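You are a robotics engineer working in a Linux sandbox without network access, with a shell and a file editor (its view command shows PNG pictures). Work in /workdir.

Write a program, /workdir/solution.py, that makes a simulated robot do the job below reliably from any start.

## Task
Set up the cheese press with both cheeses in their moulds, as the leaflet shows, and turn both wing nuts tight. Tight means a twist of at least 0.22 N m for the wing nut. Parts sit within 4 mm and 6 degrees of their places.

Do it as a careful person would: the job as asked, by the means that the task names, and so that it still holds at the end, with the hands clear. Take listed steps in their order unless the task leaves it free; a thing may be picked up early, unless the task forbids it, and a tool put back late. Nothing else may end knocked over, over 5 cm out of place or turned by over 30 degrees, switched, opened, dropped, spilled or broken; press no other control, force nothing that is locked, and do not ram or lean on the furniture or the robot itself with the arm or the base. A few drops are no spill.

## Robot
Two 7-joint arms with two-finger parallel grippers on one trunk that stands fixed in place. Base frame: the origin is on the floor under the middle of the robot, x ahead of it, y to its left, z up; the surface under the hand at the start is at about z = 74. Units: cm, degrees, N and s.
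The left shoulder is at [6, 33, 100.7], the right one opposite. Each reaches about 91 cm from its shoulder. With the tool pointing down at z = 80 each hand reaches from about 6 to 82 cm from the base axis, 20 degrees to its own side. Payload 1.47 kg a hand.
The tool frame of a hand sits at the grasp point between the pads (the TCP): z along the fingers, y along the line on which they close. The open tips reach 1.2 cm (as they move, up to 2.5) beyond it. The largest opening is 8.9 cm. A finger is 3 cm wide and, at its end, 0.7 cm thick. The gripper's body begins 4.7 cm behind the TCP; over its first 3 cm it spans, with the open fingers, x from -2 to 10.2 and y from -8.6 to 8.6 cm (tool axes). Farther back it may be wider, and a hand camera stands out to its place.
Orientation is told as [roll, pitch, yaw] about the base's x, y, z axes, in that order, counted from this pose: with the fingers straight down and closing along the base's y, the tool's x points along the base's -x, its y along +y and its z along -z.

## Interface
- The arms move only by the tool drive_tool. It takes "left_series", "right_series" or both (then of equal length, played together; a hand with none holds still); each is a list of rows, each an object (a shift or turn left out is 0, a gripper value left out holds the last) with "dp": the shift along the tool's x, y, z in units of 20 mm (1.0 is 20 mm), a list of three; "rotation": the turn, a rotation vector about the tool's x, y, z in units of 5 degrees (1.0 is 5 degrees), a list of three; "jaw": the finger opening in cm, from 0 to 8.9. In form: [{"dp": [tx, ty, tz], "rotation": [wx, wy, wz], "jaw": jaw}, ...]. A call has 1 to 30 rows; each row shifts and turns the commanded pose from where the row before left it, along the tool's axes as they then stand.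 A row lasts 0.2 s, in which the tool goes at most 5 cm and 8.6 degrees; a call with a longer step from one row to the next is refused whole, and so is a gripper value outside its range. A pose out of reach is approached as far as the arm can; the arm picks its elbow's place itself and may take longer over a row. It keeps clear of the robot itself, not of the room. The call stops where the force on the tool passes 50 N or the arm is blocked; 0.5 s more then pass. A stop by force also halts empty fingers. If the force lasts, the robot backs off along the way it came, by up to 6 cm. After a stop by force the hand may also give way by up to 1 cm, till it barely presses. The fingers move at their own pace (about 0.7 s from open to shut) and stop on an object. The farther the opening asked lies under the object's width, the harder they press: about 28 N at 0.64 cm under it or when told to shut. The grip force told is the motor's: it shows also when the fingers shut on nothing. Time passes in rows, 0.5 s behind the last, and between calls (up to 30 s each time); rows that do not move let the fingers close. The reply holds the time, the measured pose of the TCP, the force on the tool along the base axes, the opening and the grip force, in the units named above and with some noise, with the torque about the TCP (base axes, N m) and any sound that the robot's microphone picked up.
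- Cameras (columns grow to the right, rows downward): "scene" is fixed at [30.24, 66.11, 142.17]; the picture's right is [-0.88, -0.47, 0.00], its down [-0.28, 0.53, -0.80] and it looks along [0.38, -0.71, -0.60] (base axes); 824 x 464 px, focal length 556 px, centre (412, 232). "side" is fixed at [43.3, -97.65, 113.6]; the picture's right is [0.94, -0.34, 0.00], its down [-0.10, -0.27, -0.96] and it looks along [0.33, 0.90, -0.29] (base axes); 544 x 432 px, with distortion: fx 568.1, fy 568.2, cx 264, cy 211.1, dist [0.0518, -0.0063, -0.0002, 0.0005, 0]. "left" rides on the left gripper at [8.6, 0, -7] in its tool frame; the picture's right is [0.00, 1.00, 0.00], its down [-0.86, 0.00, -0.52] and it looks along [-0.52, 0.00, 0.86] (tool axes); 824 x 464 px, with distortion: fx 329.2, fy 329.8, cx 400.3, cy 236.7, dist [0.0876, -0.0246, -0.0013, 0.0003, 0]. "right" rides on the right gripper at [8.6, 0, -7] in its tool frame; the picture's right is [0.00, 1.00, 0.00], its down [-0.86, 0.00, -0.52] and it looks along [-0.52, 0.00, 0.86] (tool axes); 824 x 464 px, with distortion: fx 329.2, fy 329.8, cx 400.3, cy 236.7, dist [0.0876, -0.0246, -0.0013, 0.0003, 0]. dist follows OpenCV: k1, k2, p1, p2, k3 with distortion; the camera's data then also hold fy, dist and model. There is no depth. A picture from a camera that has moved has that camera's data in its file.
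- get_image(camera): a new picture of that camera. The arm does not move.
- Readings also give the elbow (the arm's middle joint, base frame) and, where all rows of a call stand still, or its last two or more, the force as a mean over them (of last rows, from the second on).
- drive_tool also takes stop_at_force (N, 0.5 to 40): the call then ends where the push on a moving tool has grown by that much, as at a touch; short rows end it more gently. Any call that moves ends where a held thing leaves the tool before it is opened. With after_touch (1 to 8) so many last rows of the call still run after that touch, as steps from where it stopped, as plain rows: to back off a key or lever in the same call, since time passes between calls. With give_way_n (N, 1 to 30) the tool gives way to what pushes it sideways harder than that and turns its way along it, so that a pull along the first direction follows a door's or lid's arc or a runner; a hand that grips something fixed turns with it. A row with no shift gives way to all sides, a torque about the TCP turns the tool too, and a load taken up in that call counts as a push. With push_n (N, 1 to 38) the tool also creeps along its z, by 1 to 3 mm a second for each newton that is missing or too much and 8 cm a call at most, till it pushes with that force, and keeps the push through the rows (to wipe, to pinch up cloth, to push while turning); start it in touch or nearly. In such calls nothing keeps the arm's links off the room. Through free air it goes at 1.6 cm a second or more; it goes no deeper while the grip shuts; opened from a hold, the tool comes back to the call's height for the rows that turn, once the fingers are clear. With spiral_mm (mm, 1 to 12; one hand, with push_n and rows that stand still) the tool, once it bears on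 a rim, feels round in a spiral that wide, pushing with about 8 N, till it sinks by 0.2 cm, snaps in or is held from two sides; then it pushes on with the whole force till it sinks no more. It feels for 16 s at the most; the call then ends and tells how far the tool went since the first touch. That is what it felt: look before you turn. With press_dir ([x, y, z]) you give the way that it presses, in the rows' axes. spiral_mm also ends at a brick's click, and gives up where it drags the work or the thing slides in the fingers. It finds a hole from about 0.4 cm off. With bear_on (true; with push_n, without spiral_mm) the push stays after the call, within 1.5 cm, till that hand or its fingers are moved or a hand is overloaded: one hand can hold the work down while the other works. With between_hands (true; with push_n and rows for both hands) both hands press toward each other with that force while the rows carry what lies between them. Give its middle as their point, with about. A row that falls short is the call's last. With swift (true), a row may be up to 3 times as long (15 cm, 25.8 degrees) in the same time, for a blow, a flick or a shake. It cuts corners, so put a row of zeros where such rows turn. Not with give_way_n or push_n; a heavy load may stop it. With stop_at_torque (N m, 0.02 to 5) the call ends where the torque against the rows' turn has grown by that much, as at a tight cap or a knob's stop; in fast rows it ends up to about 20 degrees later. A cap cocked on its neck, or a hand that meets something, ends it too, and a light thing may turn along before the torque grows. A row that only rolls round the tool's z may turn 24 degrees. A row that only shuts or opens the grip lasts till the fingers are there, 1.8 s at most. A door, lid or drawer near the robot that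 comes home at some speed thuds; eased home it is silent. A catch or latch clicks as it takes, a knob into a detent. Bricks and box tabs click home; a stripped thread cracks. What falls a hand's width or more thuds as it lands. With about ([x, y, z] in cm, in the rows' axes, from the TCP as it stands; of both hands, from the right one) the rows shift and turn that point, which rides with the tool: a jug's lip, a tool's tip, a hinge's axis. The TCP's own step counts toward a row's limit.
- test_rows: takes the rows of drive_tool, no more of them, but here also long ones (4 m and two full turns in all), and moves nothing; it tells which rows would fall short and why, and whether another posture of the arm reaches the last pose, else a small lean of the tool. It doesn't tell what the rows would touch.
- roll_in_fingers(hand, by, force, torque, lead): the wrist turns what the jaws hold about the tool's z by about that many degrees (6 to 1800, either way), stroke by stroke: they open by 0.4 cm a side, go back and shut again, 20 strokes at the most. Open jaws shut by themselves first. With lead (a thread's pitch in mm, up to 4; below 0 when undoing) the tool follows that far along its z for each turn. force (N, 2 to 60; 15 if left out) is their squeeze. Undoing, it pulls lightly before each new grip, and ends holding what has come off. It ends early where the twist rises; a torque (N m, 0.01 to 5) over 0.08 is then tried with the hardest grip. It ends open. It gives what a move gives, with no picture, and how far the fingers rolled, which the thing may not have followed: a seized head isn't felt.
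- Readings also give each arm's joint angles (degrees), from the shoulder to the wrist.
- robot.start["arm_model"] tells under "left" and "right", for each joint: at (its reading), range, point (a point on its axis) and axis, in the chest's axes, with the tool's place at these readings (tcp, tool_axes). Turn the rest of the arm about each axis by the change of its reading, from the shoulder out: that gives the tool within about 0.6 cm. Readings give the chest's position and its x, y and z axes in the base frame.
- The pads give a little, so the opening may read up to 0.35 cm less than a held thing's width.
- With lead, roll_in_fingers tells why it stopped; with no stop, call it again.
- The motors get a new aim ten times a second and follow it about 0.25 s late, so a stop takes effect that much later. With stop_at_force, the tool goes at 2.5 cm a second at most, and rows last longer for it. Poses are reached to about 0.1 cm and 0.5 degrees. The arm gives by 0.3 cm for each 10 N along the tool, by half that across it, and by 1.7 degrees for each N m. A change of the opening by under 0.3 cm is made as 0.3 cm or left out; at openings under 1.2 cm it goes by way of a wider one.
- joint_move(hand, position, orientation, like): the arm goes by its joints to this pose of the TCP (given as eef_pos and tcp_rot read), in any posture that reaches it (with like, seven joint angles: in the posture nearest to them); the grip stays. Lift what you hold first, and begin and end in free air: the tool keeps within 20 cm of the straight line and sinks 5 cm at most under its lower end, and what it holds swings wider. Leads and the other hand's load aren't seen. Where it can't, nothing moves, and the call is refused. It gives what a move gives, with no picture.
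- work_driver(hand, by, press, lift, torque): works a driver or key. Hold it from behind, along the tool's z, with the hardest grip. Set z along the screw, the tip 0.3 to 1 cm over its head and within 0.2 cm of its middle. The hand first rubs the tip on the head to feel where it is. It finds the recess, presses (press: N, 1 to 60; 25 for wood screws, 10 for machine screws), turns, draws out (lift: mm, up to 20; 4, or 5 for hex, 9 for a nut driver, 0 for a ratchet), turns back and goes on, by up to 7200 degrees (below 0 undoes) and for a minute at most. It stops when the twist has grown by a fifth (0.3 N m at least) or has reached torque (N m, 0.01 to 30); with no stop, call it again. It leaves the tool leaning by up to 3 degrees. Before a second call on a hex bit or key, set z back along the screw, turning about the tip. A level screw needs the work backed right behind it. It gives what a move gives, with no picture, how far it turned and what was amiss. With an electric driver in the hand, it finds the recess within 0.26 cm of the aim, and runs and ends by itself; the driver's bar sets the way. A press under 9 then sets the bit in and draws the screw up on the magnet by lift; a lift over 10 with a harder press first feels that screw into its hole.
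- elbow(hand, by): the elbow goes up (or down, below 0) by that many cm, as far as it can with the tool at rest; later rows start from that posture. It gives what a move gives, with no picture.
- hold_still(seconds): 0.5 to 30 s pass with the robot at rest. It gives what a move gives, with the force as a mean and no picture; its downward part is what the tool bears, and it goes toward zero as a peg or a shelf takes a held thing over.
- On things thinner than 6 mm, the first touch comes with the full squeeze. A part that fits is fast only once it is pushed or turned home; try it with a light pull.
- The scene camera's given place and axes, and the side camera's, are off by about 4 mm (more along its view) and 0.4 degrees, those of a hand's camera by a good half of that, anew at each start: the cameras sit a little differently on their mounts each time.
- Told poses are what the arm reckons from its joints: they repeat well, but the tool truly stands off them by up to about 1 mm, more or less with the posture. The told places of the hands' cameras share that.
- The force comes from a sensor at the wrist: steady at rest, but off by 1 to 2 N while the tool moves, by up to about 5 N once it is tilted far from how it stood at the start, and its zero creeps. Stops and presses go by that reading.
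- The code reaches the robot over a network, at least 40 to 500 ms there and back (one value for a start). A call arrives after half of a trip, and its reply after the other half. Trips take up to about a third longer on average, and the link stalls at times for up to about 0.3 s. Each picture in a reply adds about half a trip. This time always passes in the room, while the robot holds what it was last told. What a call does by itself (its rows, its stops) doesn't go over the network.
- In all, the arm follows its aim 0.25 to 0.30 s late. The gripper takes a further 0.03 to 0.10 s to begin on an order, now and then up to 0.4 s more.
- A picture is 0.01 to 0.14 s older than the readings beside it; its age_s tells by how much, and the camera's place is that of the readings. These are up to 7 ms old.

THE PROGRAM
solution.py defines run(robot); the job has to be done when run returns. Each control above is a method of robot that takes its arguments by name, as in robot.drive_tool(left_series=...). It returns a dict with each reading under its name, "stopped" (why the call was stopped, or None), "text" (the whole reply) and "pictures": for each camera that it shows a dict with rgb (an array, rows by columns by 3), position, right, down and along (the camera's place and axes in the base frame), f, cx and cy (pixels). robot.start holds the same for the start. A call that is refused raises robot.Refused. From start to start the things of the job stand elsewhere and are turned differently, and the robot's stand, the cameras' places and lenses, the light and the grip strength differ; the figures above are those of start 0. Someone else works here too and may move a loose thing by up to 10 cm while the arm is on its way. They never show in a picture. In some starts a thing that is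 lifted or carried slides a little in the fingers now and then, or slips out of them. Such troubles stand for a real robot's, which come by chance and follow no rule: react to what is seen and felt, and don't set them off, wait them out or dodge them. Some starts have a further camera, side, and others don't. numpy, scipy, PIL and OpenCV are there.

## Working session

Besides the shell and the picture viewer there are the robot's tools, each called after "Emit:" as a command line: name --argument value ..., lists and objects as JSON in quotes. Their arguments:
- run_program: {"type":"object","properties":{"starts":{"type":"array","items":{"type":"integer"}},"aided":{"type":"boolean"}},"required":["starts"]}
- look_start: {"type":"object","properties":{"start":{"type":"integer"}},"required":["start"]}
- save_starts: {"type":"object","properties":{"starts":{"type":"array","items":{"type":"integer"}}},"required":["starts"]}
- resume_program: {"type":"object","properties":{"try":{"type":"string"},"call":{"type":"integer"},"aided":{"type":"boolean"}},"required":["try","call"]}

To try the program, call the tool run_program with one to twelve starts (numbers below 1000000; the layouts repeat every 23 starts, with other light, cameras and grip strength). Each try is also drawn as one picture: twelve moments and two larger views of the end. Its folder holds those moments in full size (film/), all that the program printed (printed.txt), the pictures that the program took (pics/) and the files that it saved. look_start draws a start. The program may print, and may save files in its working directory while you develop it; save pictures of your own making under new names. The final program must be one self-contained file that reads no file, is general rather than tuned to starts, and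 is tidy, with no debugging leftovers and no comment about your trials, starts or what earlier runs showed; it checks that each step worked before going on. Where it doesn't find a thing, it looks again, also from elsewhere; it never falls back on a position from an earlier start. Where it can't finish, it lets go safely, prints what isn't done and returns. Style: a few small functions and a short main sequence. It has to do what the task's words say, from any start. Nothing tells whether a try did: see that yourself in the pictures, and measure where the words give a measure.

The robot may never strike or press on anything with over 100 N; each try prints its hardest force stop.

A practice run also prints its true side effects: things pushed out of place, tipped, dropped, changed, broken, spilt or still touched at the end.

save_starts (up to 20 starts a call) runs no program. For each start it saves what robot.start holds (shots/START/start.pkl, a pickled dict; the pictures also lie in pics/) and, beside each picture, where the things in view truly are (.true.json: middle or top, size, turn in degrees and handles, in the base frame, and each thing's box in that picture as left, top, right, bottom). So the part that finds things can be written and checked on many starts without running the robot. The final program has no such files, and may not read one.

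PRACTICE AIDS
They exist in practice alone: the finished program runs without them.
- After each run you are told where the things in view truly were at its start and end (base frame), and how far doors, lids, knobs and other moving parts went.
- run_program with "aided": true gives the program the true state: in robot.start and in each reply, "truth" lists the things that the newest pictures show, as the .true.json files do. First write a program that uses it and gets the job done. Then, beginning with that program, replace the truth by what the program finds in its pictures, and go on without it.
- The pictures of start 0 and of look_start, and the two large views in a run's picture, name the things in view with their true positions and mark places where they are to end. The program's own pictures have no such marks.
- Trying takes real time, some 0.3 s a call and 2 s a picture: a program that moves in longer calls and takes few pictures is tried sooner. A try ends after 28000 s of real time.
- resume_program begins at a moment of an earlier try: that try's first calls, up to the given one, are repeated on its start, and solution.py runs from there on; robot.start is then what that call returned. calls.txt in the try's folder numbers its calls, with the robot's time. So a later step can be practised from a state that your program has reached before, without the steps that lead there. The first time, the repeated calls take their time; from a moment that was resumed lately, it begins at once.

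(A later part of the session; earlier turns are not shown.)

```bash
cd /workdir && cat src/50_bench.py
```

```text
# ---------------------------------------------------------------- the bench

STOCK = {"slate": 1, "bed": 1, "drain board": 1, "cheese": 2, "mould": 2, "follower": 2, "bar": 1, "wing nut": 2}
ROUND = ("cheese", "mould", "follower")
SEEN = {"slate": 0.4, "bed": 0.3, "drain board": 0.4}       # the support that counts as seen; else 0.5


def seen(part):
    return part.support > SEEN.get(part.kind, 0.5)


def lying(part):
    return part.kind in (*ROUND, "wing nut") and part.tilt > 40


def stands(part, level):
    """Whether the part is about upright at about that height."""
    return bool(level) and abs(part.at[2] - level) < 0.8 and np.radians(part.tilt) * part.shape.radius < 0.4


def attitudes(kind, fallen):
    """The ways in which a kind can rest, at the origin and on the plane z = 0."""
    yaws = {"slate": range(78, 103), "bar": range(0, 180, 3), "wing nut": range(0, 180, 15)}
    turns = [turn(Z, yaw) for yaw in ([0] if kind in ROUND else yaws.get(kind, range(0, 180, 4)))]
    if kind == "wing nut" or (fallen and kind in ROUND):
        sides = {"wing nut": [(90, 0), (90, 17), (90, -17), (125, 0), (65, 0)], "follower": [(110, 0)]}
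        turns += [turn(Z, yaw) @ turn(X, pitch) @ turn(Z, roll)
                  for yaw in range(0, 360, 15) for pitch, roll in sides.get(kind, [(90, 0)])]
    clouds = [apply(pose, SHAPES[kind].points) for pose in turns]
    return [shift(-cloud[:, :2].mean(0), -cloud[:, 2].min()) @ pose for pose, cloud in zip(turns, clouds)]


def aim(point, azimuth, lean, distance):
    """The tool pose whose camera has the point at that distance, just above the middle of its picture."""
    return put(pointing(azimuth, lean), point) @ shift(distance * np.array([0.44, 0, -0.9]) - [8.6, 0, -7])


def facing(views, part):
    """The three views that look most squarely at the part."""
    return sorted(views, key=lambda view: angle(part.at - view.eye, view.pose[:3, :3] @ [0, -0.2, 1]))[:3]


def cheapest(options, guess, extra, enough=12):
    """The least of guess + extra and its option. The dear extra is worked out in the order of the guesses,
    and only till enough options have proved possible."""
    least, best = np.inf, None
    for cost, option in sorted(((guess(option), option) for option in options), key=lambda pair: pair[0]):
        if cost >= least or not enough:
            break
        cost += extra(option)
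        enough -= bool(cost < np.inf)
        if cost < least:
            least, best = cost, option
    return least, best


class Bench:
    """Both arms, and where everything is believed to be."""

    def __init__(self, robot):
        self.arms = [Arm(robot, side) for side in ("left", "right")]
        self.parts = []

    def all(self, kind):
        return [part for part in self.parts if part.kind == kind]

    def one(self, kind):
        return self.all(kind)[0]

    def besides(self, part):
        return [other for other in self.parts if other is not part]

    def on_slate(self, points, margin=0.0):
        return (abs(apply(inv(self.one("slate").pose), points)[..., :2]) < np.array([42, 17]) - margin).all(-1)

    def floor(self, points):
        return np.where(self.on_slate(points, 0.3), SLATE, TABLE)

    def ground(self, part):
        """The height of what the part rests on."""
        lowest = part.points[:, 2].min()
        return lowest if lowest > SLATE + 1.6 else float(self.floor(part.middle))

    def footing(self, part):
        """The height at which the part would stand where it is; None where it would tip over the slate's edge."""
        if part.kind in PLACES and part.at[2] > SLATE + 1.6:
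            return SLATE + PLACES[part.kind][0]
        if not self.all("slate") or self.on_slate(part.middle, 0.2):
            return TABLE if part.kind == "slate" else SLATE
        return None if self.on_slate(part.points, 0.4).any() else TABLE

    def sunk(self, part):
        """Whether the part would lie well inside the table or the slate, as no true fit does."""
        floor = self.floor(part.points) if self.all("slate") else TABLE
        return np.percentile(floor - part.points[:, 2], 90) > 0.6

    # ---- moving about

    def rise(self, arm):
        """Up to the safe height."""
        goal = arm.hover(arm.pose) if arm.pose[2, 3] < SAFE - 3 else None
        if goal is not None and arm.line(goal):
            raise Bump(Arm.reading["stopped"])

    def park(self, arm):
        home = put(pointing(0), np.array([36, 42 * arm.sign, 106]))
        if norm(between(arm.pose, home)[:3]) > 3:
            self.rise(arm)
            arm.swing(home)

    def travel(self, arm, goal):
        """To a pose, by way of the safe height, with the other arm out of the way."""
        self.park(self.arms[1 - self.arms.index(arm)])
        self.rise(arm)
        above = arm.hover(goal)
        if above is None:
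            raise Trouble("a place is out of reach")
        arm.swing(above)
        way = between(arm.pose, goal)
        if norm(way[:3]) > 6 and arm.line(nudge(goal, -way * 5 / norm(way[:3]))):
            raise Bump(Arm.reading["stopped"])
        if norm(way[:3]) > 0.5:
            arm.glide(goal)

    def crowding(self, points, without=()):
        """A cost for how near the points come to things; infinite where they would touch."""
        room = [points[:, 2].min() - TABLE]
        for part in self.parts:
            if part not in without:
                local = apply(inv(part.pose), points)
                room += [solid.distance(local) for solid in part.shape.solids]
                if part.kind == "slate":        # what stands beyond the ends of the table is not known
                    room.append(np.maximum(59 - abs(local[:, 0]), local[:, 2] - 18).min())
        return np.inf if min(room) < 0.15 else (np.maximum(1.5 - np.array(room), 0) ** 2).sum()

    def awkwardness(self, arm, tools, opening, part, hold=None):
        """A cost for coming down to the first of the tool poses, with the part in hand if hold is given,
        and going on through the others; infinite where that can't be done."""
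        hand = hand_points(opening)
        loaded = hand if hold is None else np.vstack([hand, apply(hold, part.shape.points)])
        cost = self.crowding(apply(tools[0], loaded), [part])
        cost += sum(self.crowding(apply(tool, hand), [part]) for tool in tools[1:])
        if cost == np.inf or any(arm.posture(tool) is None for tool in tools):
            return np.inf
        above = arm.hover(tools[0])
        if above is None:
            return np.inf
        way = between(tools[0], above)
        if norm(way[:2]) > 1:
            cost += max(self.crowding(apply(nudge(tools[0], way * k), loaded), [part]) for k in (0.2, 0.4, 0.6))
        for tool, bump in product(tools, arm.bumps):
            cost += 6 * np.exp(-norm(between(tool, bump) / [3, 3, 3, 35, 35, 35]) ** 2)
        return cost + norm(way[:2]) / 6

    # ---- finding things

    def view_over(self, arm, point, azimuth, lean=30, distance=40):
        goal = arm.hover(aim(point, azimuth, lean, distance))
        if goal is None:
            return []
        self.travel(arm, goal)
        return [View(arm)]

    def overview(self, step_aside):
        """Pictures of the whole table from above."""
        return [view for arm in self.arms for x, y, azimuth in ((51, 32, 0), (51, 8, 0), (64, 10, -45), (66, 30, 50))
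                for view in self.view_over(arm, np.array([x + step_aside, (y - step_aside) * arm.sign, TABLE]),
                                           azimuth * arm.sign)]

    def views_around(self, point):
        """Pictures of a place from three sides."""
        arm = min(self.arms, key=lambda arm: norm(point - arm.pivots[0]))
        return [view for twist, lean in ((-60, 40), (0, 30), (60, 40))
                for view in self.view_over(arm, point, arm.bearing(point) + twist, lean, 33)]

    def refit(self, part, views, reach=0.45, moves=(np.eye(4),), level=None, doubt=0.08):
        """Fits the part anew near its believed pose, also moved about its middle; tells whether it is seen there.
        It keeps its tilt and height, or stands upright on the level, unless the views clearly show otherwise."""
        others = self.besides(part)
        poses = [shift(part.middle) @ move @ shift(-part.middle) @ part.pose for move in moves]
        stayed = Part(part.kind, part.pose)
        fit([stayed], views, others)
        matched = best_fit(part.kind, views, poses, grid(reach / 3.01, reach, reach, reach * 0.7), others)
        free = max(stayed, matched, key=lambda found: found.support)
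        level = level or self.footing(free)
        if not level and not lying(part):
            doubt = 0
        elif part.kind == "cheese":     # it shows little more than its outline
            doubt += 0.2
        sagged = any(arm.load is part for arm in self.arms) and free.at[2] < level
        upright = stands(free, level) and not sagged        # bright things look nearer than they are
        rest = next((levelled(p.pose, level) for p in (part, free) if stands(p, level)), part.pose)
        slid = np.r_[(free.middle - Part(part.kind, rest).middle)[:2], 0, 0, 0, between(rest, free.pose)[5]]
        choices = [] if upright else [(free.support - doubt, free)]
        for start, bonus in ((rest, 0.04), (nudge(rest, slid), 0)):
            resting = Part(part.kind, start)
            fit([resting], views, others, resting=[resting])
            rise = resting.at[2] - rest[2, 3]
            resting.pose = shift(0, 0, -rise) @ resting.pose
            choices.append(((resting.support + bonus) * (upright or abs(rise) < 0.35), resting))
        best = max(choices, key=lambda choice: choice[0])[1]
        part.pose, part.support = best.pose, max(best.support, free.support * upright)
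        return seen(part)

    def examine(self, part, view):
        """Fits a small part anew in whatever way it may be lying; tells whether it is seen.
        One picture tells little of its distance, so it is slid along the line of sight onto the ground."""
        height = max(self.ground(part), TABLE + 0.45)
        poses = [shift(*part.middle[:2], height) @ pose for pose in attitudes(part.kind, True)]
        found = best_fit(part.kind, [view], poses, grid(0.3, 1.6, 1.6, 0.65), self.besides(part), 8)
        if not seen(found):
            return False
        found.pose = found.pose @ turn(Z, 180 * (found.pose[:3, 0] @ part.pose[:3, 0] < 0))
        for _ in range(2):
            ray, ground = found.middle - view.eye, height if height > SLATE else self.floor(found.points)
            part.pose = found.pose = shift(ray / ray[2] * (ground - found.points[:, 2]).max()) @ found.pose
            fit([found], [view], self.besides(part))
        return self.refit(part, [view], 0.3, doubt=1 if lying(part) else 0.08)

    def best_candidate(self, kind, views, middle, reach, fallen=False):
        """The best fit among the places that look most like the kind and that no known part explains."""
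        middle = np.r_[middle[:2], TABLE if kind == "slate" else SLATE]
        spots = grid(0.6, *reach, 0) + middle
        for part in self.all(kind):
            spots = spots[norm((spots - part.middle)[:, :2], axis=1) > 3]
        if self.all("slate") and kind != "bed":
            on_bed = (abs(apply(inv(self.one("bed").pose), spots)[:, :2]) < [13.7, 6]).all(1)
            if kind == "wing nut" or (fallen and kind in ROUND):
                spots[:, 2] = self.floor(spots) + on_bed * (BED_TOP + 0.5)
            else:
                spots = spots[~on_bed]
        offsets, poses = spots - middle, [shift(middle) @ pose for pose in attitudes(kind, fallen)]
        scores, found = match(kind, views, poses, offsets), []
        while len(found) < (3 if any(seen(part) for _, part in found) else 8):
            i, j = np.unravel_index(scores.argmax(), scores.shape)
            part = Part(kind, shift(offsets[j]) @ poses[i])
            self.refit(part, views if kind == "slate" else facing(views, part), 0.9, doubt=0.2)
            part.support *= not self.sunk(part)
            found.append((scores[i, j] * part.support, part))
            scores[:, norm((offsets - offsets[j])[:, :2], axis=1) < 3] = 0
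        return max(found, key=lambda pair: (seen(pair[1]), pair[0]))[1]

    def search(self, part):
        """Finds a part that may not be where it was believed to be: near there, else anywhere."""
        below = np.r_[part.middle[:2], SLATE]
        views = self.views_around(below) or self.overview(0)
        stayed = Part(part.kind, part.pose)
        self.parts.remove(part)
        try:
            self.refit(stayed, views)
            found = self.best_candidate(part.kind, views, below, (13, 13), True)
            found = stayed if stayed.support > found.support - 0.05 else found
            for step_aside in (0, -6, 6):
                if not seen(found):
                    found = self.best_candidate(part.kind, self.overview(step_aside), *WHOLE_TABLE, True)
        finally:
            self.parts.append(part)
        if not seen(found):
            raise Trouble(f"the {part.kind} can't be found", part)
        part.pose, part.support = found.pose, found.support

    def take_stock(self, kinds, views):
        for kind in kinds:
            while len(self.all(kind)) < STOCK[kind]:
                self.parts.append(self.best_candidate(kind, views, *WHOLE_TABLE))
                if not seen(self.parts[-1]):
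                    self.search(self.parts[-1])

    def calibrate(self, views):
        """Finds how each camera sits on its hand, from pictures of the bed and the drain board with the hand turned."""
        top = self.one("bed").at + BED_TOP * Z
        views = views + [view for arm in self.arms[::-1] for twist, lean in ((-80, 15), (0, 45), (80, 15))
                         for view in self.view_over(arm, top, arm.bearing(top) + twist, lean, 28)]
        fit(self.parts, views, self.parts, (5, 4, 3, 2, 1.5, 1, 1), self.arms)
        for part in self.parts:
            self.refit(part, views)
        fit(self.parts, views, self.parts, (2, 1.5, 1, 1), self.arms, [part for part in self.parts if part.tilt < 0.1])

    def survey(self):
        """Finds all the parts."""
        self.parts, views = [], self.overview(0)
        for arm in self.arms:
            arm.grey = np.median([view.grey() for view in views if view.arm is arm], 0)
        self.take_stock(["bed", "drain board"], views)
        self.calibrate(views)
        self.take_stock(["slate"], views)
        slate = self.one("slate")
        slate.pose = levelled(slate.pose, TABLE)
        self.take_stock(STOCK, views)
        self.parts.append(Part("leaflet", slate.pose))


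WHOLE_TABLE = np.array([62, -3, SLATE]), (28, 58)
```

```bash
cd /workdir && cat src/60_handling.py src/90_run.py
```

```text
# ---------------------------------------------------------------- handling

@dataclass
class Grip:
    width: float            # between the fingers
    low: float              # height of the fingertips' lowest corner over the part's underside
    middle: float           # height at which the tool's axis crosses the part's
    azimuths: range         # the sides from which the part can be taken
    lean: float             # the lean that suits it best
    along: float = 0.0      # how far toward the camera from the part's middle


ANY_SIDE, ENDS, FLANKS = range(0, 360, 15), range(0, 360, 180), range(90, 360, 180)
GRIPS = {"drain board": Grip(1.2, 1.85, 2.9, FLANKS, 25), "cheese": Grip(4.9, 1.1, 2.3, ANY_SIDE, 25),
         "mould": Grip(5.8, 2.0, 3.8, ANY_SIDE, 25), "follower": Grip(2.4, 2.35, 3.7, ANY_SIDE, 20),
         "bar": Grip(3.2, 0.35, 0.9, ENDS, 30, 2), "wing nut": Grip(1.8, 0.35, 0.9, ENDS, 0)}
LEANS = (0, 5, 12, 20, 25, 30, 38)
# For a part that lies on its side: its width, and how far from its underside it is pinched
PINCHES = {"wing nut": (4.6, 2.3), "cheese": (4.9, 2.3), "mould": (5.8, 3.3), "follower": (5.0, 1.8)}


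def width_of(part):
    return PINCHES[part.kind][0] if lying(part) else GRIPS[part.kind].width


def settled(pose):
    """The pose that a part comes to when it is let go on the slate: upright, unless it is tilted far."""
    tilt = angle(pose[:3, 2], Z)
    upright = turn(unit(np.cross(pose[:3, 2], Z) + 1e-9), tilt) @ pose
    return pose if tilt > 50 else put(upright, np.r_[pose[:2, 3], SLATE])


def reaching_past(width, lean, depth):
    """The tool's pose round a point on its axis, with the lowest corner of the fingertips that deep under it."""
    beyond = (depth - 1.5 * np.sin(np.radians(abs(lean)))) / np.cos(np.radians(lean))
    return pointing(0, lean) @ shift(0, 0, beyond - tip_reach(width))


def grasp(kind, azimuth, lean):
    """The tool's pose in the frame of an upright part that it holds."""
    grip = GRIPS[kind]
    return turn(Z, azimuth) @ shift(grip.along, 0, grip.middle) @ reaching_past(grip.width, lean, grip.middle - grip.low)


def grasping(part, azimuth, lean):
    return part.pose @ grasp(part.kind, azimuth, lean)


def approach(part, tool):
    """The pose from which a part is looked at, and the one in which it is gripped."""
    if lying(part):
        return [shift(0, 0, np.ptp(part.points[:, 2]) + 2) @ tool, tool]
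    return [shift(part.pose[:3, 2] * (part.shape.height - GRIPS[part.kind].low + 1.5)) @ tool, tool]


class Hands(Bench):
    """Taking parts up and setting them down."""

    def pinch(self, part, around, lean):
        """The tool's pose just above the ground across a lying part; the camera is toward the part's top
        unless the hand is turned around."""
        width, along = PINCHES[part.kind]
        top = unit(part.pose[:3, 2] * [1, 1, 0])
        return (shift(*(part.at + along * top)[:2], self.ground(part) + 2.5) @ turn(Z, heading(top) + around)
                @ reaching_past(width, lean, 2.3))

    def taking_cost(self, arm, part, tool):
        return self.awkwardness(arm, approach(part, tool), width_of(part) + 1.6, part)

    def best_grasp(self, arm, part, lean):
        """The cost of taking an upright part with that lean, and the best azimuth."""
        return cheapest(GRIPS[part.kind].azimuths, lambda azimuth: arm.strain(grasping(part, azimuth, lean)),
                        lambda azimuth: self.taking_cost(arm, part, grasping(part, azimuth, lean)))

    def easiest_take(self, part, arms):
        """The cost of just picking the part up, and the best arm with a function that gives its pose for that."""
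        if lying(part):
            ways = [(around / 45 + abs(lean) / 10, partial(self.pinch, around=around, lean=lean))
                    for around in (0, 180) for lean in ((0, -20, 20, 35) if part.kind in ROUND else (0,))]
        else:
            ways = [(abs(lean - GRIPS[part.kind].lean) / 12, partial(grasping, azimuth=azimuth, lean=lean))
                    for lean in LEANS for azimuth in GRIPS[part.kind].azimuths]
        costs = {(arm, way): cost + arm.strain(way(part)) for arm in arms for cost, way in ways}
        return cheapest(costs, costs.get, lambda option: self.taking_cost(option[0], part, option[1](part)), 3)

    def look_closely(self, arm, part):
        """Finds the part from where the hand is; tells whether it is turned about as it was believed to be."""
        believed, view = part.pose, View(arm)
        if part.kind == "wing nut" or lying(part):
            found = self.examine(part, view)
        else:
            found = self.refit(part, [view], 0.9)
        if not found:
            part.pose = believed
            raise Trouble(f"the {part.kind} is not where it was", part)
        return max(angle(believed[:3, axis], part.pose[:3, axis]) for axis in (0, 2)) < 25

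    def take(self, arm, part, tool_for):
        """Looks at the part from close by, grips it in the pose that tool_for gives, and lifts it."""
        width = width_of(part)
        self.rise(arm)
        arm.jaws(width + 1.6)
        self.travel(arm, approach(part, tool_for(part))[0])
        if not self.look_closely(arm, part) or self.taking_cost(arm, part, tool_for(part)) == np.inf:
            raise Trouble(f"the {part.kind} lies otherwise than it seemed")
        above, tool = approach(part, tool_for(part))
        arm.line(above)
        arm.glide(tool)
        if lying(part):         # the tips come forward as they shut, and should then all but graze the ground
            arm.feel(shift(0, 0, -0.9) @ tool, 2.5)
            arm.line(shift(0, 0, tip_reach(width) - tip_reach(width + 1.6) + 0.08) @ arm.pose)
        arm.jaws(0)
        if abs(arm.gap - width) > 0.4:
            arm.jaws(width + 1.6)
            arm.line(above, 1)
            raise Trouble(f"the fingers did not close on the {part.kind} as they should", part)
        arm.load, arm.grip = part, arm.gap
        arm.hold = inv(shift(0, 0, arm.pose[2, 3] - tool[2, 3]) @ tool) @ part.pose
        arm.line(above, 1)

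    def release(self, arm, by):
        """Opens the fingers by that much and lifts them clear."""
        part, arm.load = arm.load, None
        arm.jaws(arm.gap + by)
        lowest = apply(arm.pose, hand_points(round(arm.gap, 1)))[:, 2].min()
        arm.line(shift(0, 0, part.points[:, 2].max() + 1 - lowest) @ arm.pose, 1)

    def set_down(self, arm, taker):
        """Sets the held part on a free place of the slate where it is easily taken again. If the hand can lean far
        enough, the part tips upright when let go; else it is laid on its side."""
        part, room = arm.load, np.vstack([circle(radius, 1.7) for radius in (2, 4, 6)])
        upright = heading([-arm.hold[2, 2], arm.hold[0, 2]])
        rights = -60 < upright < 113 or part.kind not in PINCHES
        lean = np.clip(upright if rights else upright - 88 * np.sign(upright), -30, 68)

        def tool(option):
            spot, twist = option
            attitude = pointing(arm.bearing(spot) + twist, lean)
            held = apply(attitude @ arm.hold, part.shape.points)
            return put(attitude, spot - [*held[:, :2].mean(0), held[:, 2].min()])

        def guess(option):
            far = norm((option[0] - taker.pivots[0])[:2])
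            return arm.strain(tool(option)) + ((far - 55) / 12) ** 2 + norm((option[0] - arm.pose[:3, 3])[:2]) / 30

        def extra(option):
            tools = [shift(0, 0, height) @ tool(option) for height in (1, 0)]
            cost = self.crowding(room + option[0], [part])
            cost += cost < np.inf and self.awkwardness(arm, tools, round(arm.gap) + 1, part, arm.hold)
            part.pose = settled(tools[1] @ arm.hold)
            return cost + (cost < np.inf and self.easiest_take(part, [taker] if rights else self.arms)[0])

        spots = apply(self.one("slate").pose, grid(4, 36, 12, 0)) * [1, 1, 0] + SLATE * Z
        _, best = cheapest(product(spots, (-90, -60, -30, 0, 30, 60, 90)), guess, extra, 25)
        if best is None:
            raise Trouble(f"there is no room to set the {part.kind} down")
        goal = tool(best)
        self.travel(arm, shift(0, 0, 2) @ goal)
        arm.feel(shift(0, 0, -0.2) @ goal, 2.5)
        self.release(arm, 0.9)
        part.pose = settled(part.pose)

    def inspect(self, part):
        """Takes a close look at a part."""
        def tool(option):
            return aim(part.middle, option[0].bearing(part.at) + option[1], 26, 21)

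        _, best = cheapest([(arm, twist) for arm in self.arms for twist in range(-120, 121, 30)],
                           lambda option: option[0].strain(tool(option)),
                           lambda option: self.awkwardness(option[0], [tool(option)], 7, part), 3)
        if best is not None:
            self.rise(best[0])
            best[0].jaws(7)
            self.travel(best[0], tool(best))
            self.look_closely(best[0], part)

    def way_out(self, part, push):
        """The cost of repeating that push till the part can be picked up."""
        believed, on_slate, cost = part.pose, self.on_slate(part.middle), 0
        try:
            for _ in range(4):
                part.pose = shift(push) @ part.pose
                cost += 4 + self.crowding(part.points + 0.4 * Z, [part])
                if cost == np.inf or not self.on_slate(part.middle, 1.5 if on_slate else -11):
                    break
                if (taking := self.easiest_take(part, self.arms)[0]) < np.inf:
                    return cost + taking
            return np.inf
        finally:
            part.pose = believed

    def shove(self, part):
        """Pushes a part that the fingers can't get round toward the open, with the shut fingers."""
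        def stroke(option):
            _, azimuth, side, raised = option
            way = turn(Z, azimuth)[:3, 0]
            behind = part.middle + way * (((part.points - part.middle) @ way).min() - 1.3)
            height = max(self.ground(part), SLATE * self.on_slate(behind, -2.5)) + raised
            start = shift(*behind[:2], height + tip_reach(0)) @ pointing(azimuth + side)
            return [shift(0, 0, part.shape.height + 2) @ start, start, shift(6 * way) @ start]

        def extra(option):
            cost = self.awkwardness(option[0], stroke(option), 0, part)
            return cost + (cost < np.inf and outlook(option[1]))

        outlook = cache(lambda azimuth: self.way_out(part, 4 * turn(Z, azimuth)[:3, 0]))
        heights = (0.25, BED_TOP + 0.25) if part.kind in ROUND else (0.25,)
        _, best = cheapest(product(self.arms, range(0, 360, 20), (-90, 90), heights),
                           lambda option: option[0].strain(stroke(option)[1]) + 2 * option[3], extra, 30)
        if best is None:
            raise Trouble(f"the {part.kind} can't be got at")
        arm, (above, start, end), way = best[0], stroke(best), turn(Z, best[1])[:3, 0]
        self.rise(arm)
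        arm.jaws(0)
        self.travel(arm, above)
        for pose in (start, end):
            arm.glide(pose)
        arm.line(shift(5 * Z - 0.8 * way) @ end, 1)
        part.pose = shift(4 * way) @ part.pose

    def bring_to_hand(self, part, taker):
        """One step toward having the part stand upright where the taker can grip it."""
        self.inspect(part)
        _, best = self.easiest_take(part, self.arms)
        if best is None:
            self.shove(part)
        else:
            self.take(best[0], part, best[1])
            self.set_down(best[0], taker)


# ---------------------------------------------------------------- the job

ORDER = [("drain board", 0), ("cheese", -1), ("cheese", 1), ("mould", -1), ("mould", 1), ("follower", 1),
         ("follower", -1), ("bar", 0), ("wing nut", -1), ("wing nut", 1)]


def persist(step, recover, attempts=20):
    """Does a step, putting things right after each failure; gives the last trouble if it can't be done."""
    trouble = None
    for _ in range(attempts):
        try:
            if trouble and recover:
                recover(trouble)
            return step()
        except Trouble as failure:
            trouble = failure
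    return trouble


def clear_hand(press, arm):
    if arm.load:
        press.set_down(arm, arm)
    press.park(arm)


def run(robot):
    press = Press(robot)
    steps = [("finding the parts", press.survey, None)]
    for count, (kind, end) in enumerate(ORDER, 1):
        steps.append((f"the {['', 'left ', 'right '][end]}{kind}", partial(press.build, ORDER[:count]), press.recover))
    steps.append(("tightening the wing nuts", press.tighten, press.recover))
    for index, (_, step, recover) in enumerate(steps):
        if trouble := persist(step, recover):
            print(f"Stopped because {trouble}. Not done: {', '.join(name for name, *_ in steps[index:])}.")
            break
    for arm in press.arms:
        if trouble := persist(partial(clear_hand, press, arm), None, 3):
            print(f"The {arm.side} hand is not clear because {trouble}.")
```

```bash
cd /workdir && cat src/70_press.py
```

```text
# ---------------------------------------------------------------- the press

RING = BED_TOP + BOARD_TOP
# For each kind's place: its height over the slate, how deep the part goes into it, and how far it is from the middle
PLACES = {"drain board": (BED_TOP, 0.5, 0), "cheese": (RING, 0.6, RING_X), "mould": (RING, 3.6, RING_X),
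          "follower": (RING + 3.6, 2.0, RING_X), "bar": (RING + 8.4, ROD_TOP - RING - 8.4, 0),
          "wing nut": (ROD_TOP - 0.65, 0.65, ROD_X)}
GUIDES = {"drain board": ["bed"], "cheese": ["drain board"], "mould": ["drain board", "cheese"], "follower": ["mould"],
          "bar": ["bed"], "wing nut": ["bar", "bed"]}        # the parts that show where a place is
BAR_TOP = SLATE + PLACES["bar"][0] + 1.6
PITCH = 0.125           # of the rods' thread
TIGHT = 0.5             # the twist given to a nut, well over the 0.22 N m asked for
FORK, PLAY = 2.2, 28    # the opening that takes a nut loosely, and the angle that its wings then have either way


def place_path(kind, tool):
    """The poses in which a held part is compared with its place, is about to enter it and is in it."""
    depth, aside = PLACES[kind][1], tool[:3, 1] * np.sign(-tool[0, 1]) if kind == "bar" else np.cross(tool[:3, 1], Z)
    return [shift(3.7 * unit(aside) + (depth + 2) * Z) @ tool, shift(0, 0, depth + 0.6) @ tool, tool]


class Press(Hands):
    """The press as it is put together. A place is a kind and an end: 1 left, -1 right, 0 the middle."""

    def __init__(self, robot):
        super().__init__(robot)
        self.seated = {}        # the part in each place
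        self.snug = set()       # the nuts that bear on the bar

    def loose(self, kind):
        return [part for part in self.all(kind) if part not in self.seated.values()]

    def guides(self, kind, end):
        return [self.seated[name, end] if name in ROUND else self.one(name) for name in GUIDES[kind]]

    def seat(self, kind, end):
        """Where a part is to go."""
        height, _, out = PLACES[kind]
        middles = [guide.at + guide.pose[:3, 0] * np.sign(guide.pose[1, 0]) * end * out * (guide.kind not in ROUND)
                   for guide in self.guides(kind, end)]
        return shift(*np.mean(middles, 0)[:2], SLATE + height) @ turn(Z, heading(self.one("bed").pose[:3, 0]))

    def refit_built_in(self, part, view):
        """Refits a part of the press, which stands level at its known height; gives its support."""
        believed = part.pose
        if not self.refit(part, [view], level=SLATE + PLACES.get(part.kind, [0])[0], doubt=1):
            part.pose = believed
        return part.support

    # ---- planning

    def best_entry(self, arm, part, goal, lean):
        """The cost of putting the part at the goal with that lean, and the best azimuth."""
        kind = part.kind
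        azimuths = ANY_SIDE if kind == "wing nut" else GRIPS[kind].azimuths
        start = turn(Z, -30) if kind == "wing nut" else np.eye(4)      # a nut is turned on from there

        def awkwardness(azimuth):
            hold = inv(grasp(kind, azimuth, lean))
            return self.awkwardness(arm, place_path(kind, goal @ inv(hold)), GRIPS[kind].width + 0.3, part, hold)

        return cheapest(azimuths, lambda azimuth: arm.strain(goal @ start @ grasp(kind, azimuth, lean)), awkwardness)

    def plan(self, parts, goal, arms):
        """Which arm takes which of the parts to the goal, with what lean and from which azimuths; or None."""
        def guess(option):
            arm, part, lean = option
            return ((lean - GRIPS[part.kind].lean) / 12) ** 2 + norm(part.at - arm.pivots[0]) / 10

        def ends(option):
            arm, part, lean = option
            taking, azimuths[option, 0] = self.best_grasp(arm, part, lean)
            putting, azimuths[option, 1] = self.best_entry(arm, part, goal, lean) if taking < np.inf else (0, None)
            return taking + putting

        azimuths = {}
        _, best = cheapest(product(arms, [part for part in parts if not lying(part)], LEANS), guess, ends)
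        return best and (*best, azimuths[best, 0], azimuths[best, 1])

    # ---- putting parts in

    def compare(self, arm, end):
        """Finds in one picture how the held part sits in the fingers, and where its place is."""
        part, view = arm.load, View(arm)
        slides = [shift(0, 0, -sag) @ turn(arm.pose[:3, 1], degrees) for sag in (0, 1.2) for degrees in range(-20, 21, 4)]
        if not self.refit(part, [view], 0.9, slides, part.at[2]):
            raise Trouble(f"the {part.kind} is not seen in the fingers")
        arm.hold = inv(arm.pose) @ part.pose
        guides = self.guides(part.kind, end)
        for guide in guides:
            self.refit_built_in(guide, view)
        if not seen(guides[0]):
            raise Trouble("the press is not seen where it was", self.one("bed"))
        if part.kind == "mould" and view.grooved(guides[1].at + guides[1].shape.height * Z):
            raise Trouble("the cheese is no longer in its place", guides[1])

    def lower(self, arm, home):
        """Lowers the held part till it bears, feeling round for the way in if need be; tells whether it is home."""
        slack = min(0.5, PLACES[arm.load.kind][1] * 0.6)
        if arm.feel(shift(0, 0, -0.5) @ home) > 0.5 + slack:
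            arm.play([STILL] * 3, push_n=8, spiral_mm=4, press_dir=(-arm.pose[2, :3]).tolist())
        return arm.pose[2, 3] < home[2, 3] + slack

    def insert(self, arm, end, azimuth):
        """Brings the held part to its place and into it."""
        kind = arm.load.kind

        def path():
            turned = turn(Z, azimuth - heading(np.cross(Z, inv(arm.hold)[:3, 1])))
            goal = self.seat(kind, end) @ (turned if end else turn(Z, 180 * (turned[0, 0] < 0)))
            return place_path(kind, goal @ inv(arm.hold))

        self.travel(arm, path()[0])
        for _ in range(2):
            self.compare(arm, end)
            look, entry, home = path()
            arm.line(shift(0, 0, look[2, 3] - entry[2, 3]) @ entry, 1)
            arm.glide(entry)
            if self.lower(arm, home):
                return
            arm.line(shift(0, 0, look[2, 3] - arm.pose[2, 3]) @ arm.pose, 1)
            arm.line(look, 1)
        raise Trouble(f"the {kind} does not go into its place", self.one("bed"))

    def check_seated(self, arm, part, end):
        """Looks whether a part that was let go sits in its place."""
        view = View(arm)
        support = self.refit_built_in(part, view)
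        self.refit_built_in(self.guides(part.kind, end)[0], view)
        if support < 0.35 or norm(part.at - self.seat(part.kind, end)[:3, 3]) > 0.33:
            raise Trouble(f"the {part.kind} does not sit in its place", part)

    def start_thread(self, arm):
        """Presses the held nut on its rod, gives it the first part of a turn and tries it with a light pull."""
        nut = arm.load
        arm.play([STILL] * 4, push_n=5)
        arm.line(shift(nut.at) @ turn(Z, -60) @ shift(-nut.at) @ arm.pose, stop_at_torque=0.15)
        started = arm.pose
        if arm.feel(shift(0, 0, 1) @ started, 6) < 0.4:
            raise Trouble("the wing nut has not taken the thread")
        arm.line(started, 0.3)

    def fit_part(self, kind, end):
        """Takes a part of the kind and puts it in its place at that end."""
        goal, own = self.seat(kind, end), self.arms[end < 0]
        arms, parts = self.arms, self.loose(kind)
        if kind == "wing nut":
            arms, parts = [own], [max(parts, key=lambda nut: nut.at[1] * end)]
        for _ in range(10):
            plan = self.plan(parts, goal, arms)
            if plan:
                break
            self.bring_to_hand(parts[0], own)
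        else:
            raise Trouble(f"there is no way to take the {kind} to its place")
        arm, part, lean, taking, putting = plan
        self.take(arm, part, partial(grasping, azimuth=taking, lean=lean))
        self.insert(arm, end, putting)
        if kind == "wing nut":
            self.start_thread(arm)
        self.release(arm, 0.7)
        part.pose = levelled(part.pose, goal[2, 3])
        if kind != "wing nut":
            self.check_seated(arm, part, end)
        self.seated[kind, end] = part

    def build(self, places):
        """Fills those of the places that are empty, in their order."""
        for place in places:
            if place not in self.seated:
                self.fit_part(*place)

    # ---- turning the nuts

    def straddle(self, arm, nut):
        """Brings the open fingers down on both sides of a nut's wings."""
        def tool():
            bearing, wings = arm.bearing(nut.at), np.r_[nut.at[:2], BAR_TOP + 1.7]
            twist = (heading(nut.pose[:3, 0]) - bearing + 60) % 180 - 60
            for lean in range(0, 16, 3):
                pose = put(pointing(bearing, lean), wings) @ turn(Z, -twist) @ shift(0, 0, -1.5)
                if arm.posture(shift(0, 0, 3) @ pose) is not None:
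                    return pose
            raise Trouble("the wing nut is out of reach")

        self.rise(arm)
        arm.jaws(5.8)
        self.travel(arm, shift(0, 0, 3) @ tool())
        believed, turns = nut.pose, [turn(Z, degrees) for degrees in range(-40, 41, 8)]
        if not self.refit(nut, [View(arm)], 0.6, turns, nut.at[2], doubt=1):
            nut.pose = believed
            raise Trouble("the wing nut is not seen on its rod", self.one("bed"))
        arm.line(shift(0, 0, 3) @ tool())
        arm.glide(tool())

    def stroke(self, arm, nut):
        """Turns a nut on by up to half a turn, with the fingers as a loose fork; tells whether it has come tight.
        On the bar a nut turns by jerks, so it counts as tight only if it holds the twist with the hand at rest."""
        def torque():
            return arm.read("ft_torque")[2] - zero

        zero, start, high = arm.read("ft_torque")[2], arm.twist(arm.pose), nut.at[2] > BAR_TOP + 0.2
        arm.jaws(FORK)
        if nut not in self.snug and arm.roll(start + 115, 22 if high else 4, stop_at_torque=0.12) and not high:
            self.snug.add(nut)
        while torque() < TIGHT and arm.twist(arm.pose) > -110:
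            stopped = arm.roll(min(arm.twist(arm.pose) + 115, 44), 1.5, stop_at_torque=max(TIGHT - torque(), 0.15))
            for _ in range(3):
                if stopped and torque() < TIGHT:
                    arm.roll(0.8, 1)
        tight = torque() >= TIGHT
        turned = (heading(nut.pose[:3, 0]) - heading(arm.pose[:3, 0]) - PLAY + 15) % 180 - 15
        turned += 180 * (start - arm.twist(arm.pose) - turned > 120)
        nut.pose = put(turn(Z, -turned) @ nut.pose, nut.at - PITCH * turned / 360 * Z)
        arm.jaws(5.8)
        return tight

    def turn_down(self, end, height):
        """Turns a nut till it is down at the height or tight; tells whether it is tight, and how far it went."""
        arm, nut = self.arms[end < 0], self.seated["wing nut", end]
        self.straddle(arm, nut)
        start, tight = nut.at[2], self.stroke(arm, nut)
        while not tight and nut.at[2] > height:
            arm.roll(-180 - PLAY, 23)
            tight = self.stroke(arm, nut)
        arm.line(shift(0, 0, 3) @ arm.pose, 1)
        if tight and nut.at[2] > BAR_TOP + 0.35:
            raise Trouble("the wing nut binds above the bar")
        return tight, start - nut.at[2]

    def tighten(self):
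        """Runs one nut down to the bar, so that the bar stays level, then tightens both in turn till neither gives."""
        self.turn_down(1, BAR_TOP + 0.09)
        for count, end in enumerate((-1, 1) * 4):
            tight, way = self.turn_down(end, BAR_TOP - 0.55)
            if not tight:
                raise Trouble("a wing nut turns on without coming tight")
            if count > 1 and way < PITCH / 30:
                return
        raise Trouble("the wing nuts do not stay tight")

    # ---- when a step has failed

    def find_again(self, part):
        """Finds a part that was lost from sight. What is built into the bed has moved with the bed."""
        bed = self.one("bed")
        if part is bed:
            before = bed.pose
            self.search(bed)
            bed.pose = bed.pose @ turn(Z, 180 * (bed.pose[:3, 0] @ before[:3, 0] < 0))
            for built_in in self.seated.values():
                built_in.pose = bed.pose @ inv(before) @ built_in.pose
            return
        self.seated = {place: other for place, other in self.seated.items() if other is not part}
        height, _, out = PLACES[part.kind]
        if norm(abs(apply(inv(bed.pose), part.at)[:2]) - [out, 0]) < 0.7:       # it has likely dropped into its place
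            part.pose = put(part.pose, np.r_[part.at[:2], SLATE + height])
        self.search(part)

    def recover(self, trouble):
        """Gets back to empty hands and known places."""
        for arm in self.arms:
            if arm.load:
                self.set_down(arm, arm)
        if trouble.lost:
            self.find_again(trouble.lost)
        if isinstance(trouble, Bump):
            views = self.overview(0)
            for part in [part for kind in ("bed", *PLACES) for part in self.loose(kind)]:
                if not self.refit(part, facing(views, part), doubt=0.2):
                    self.find_again(part)
```

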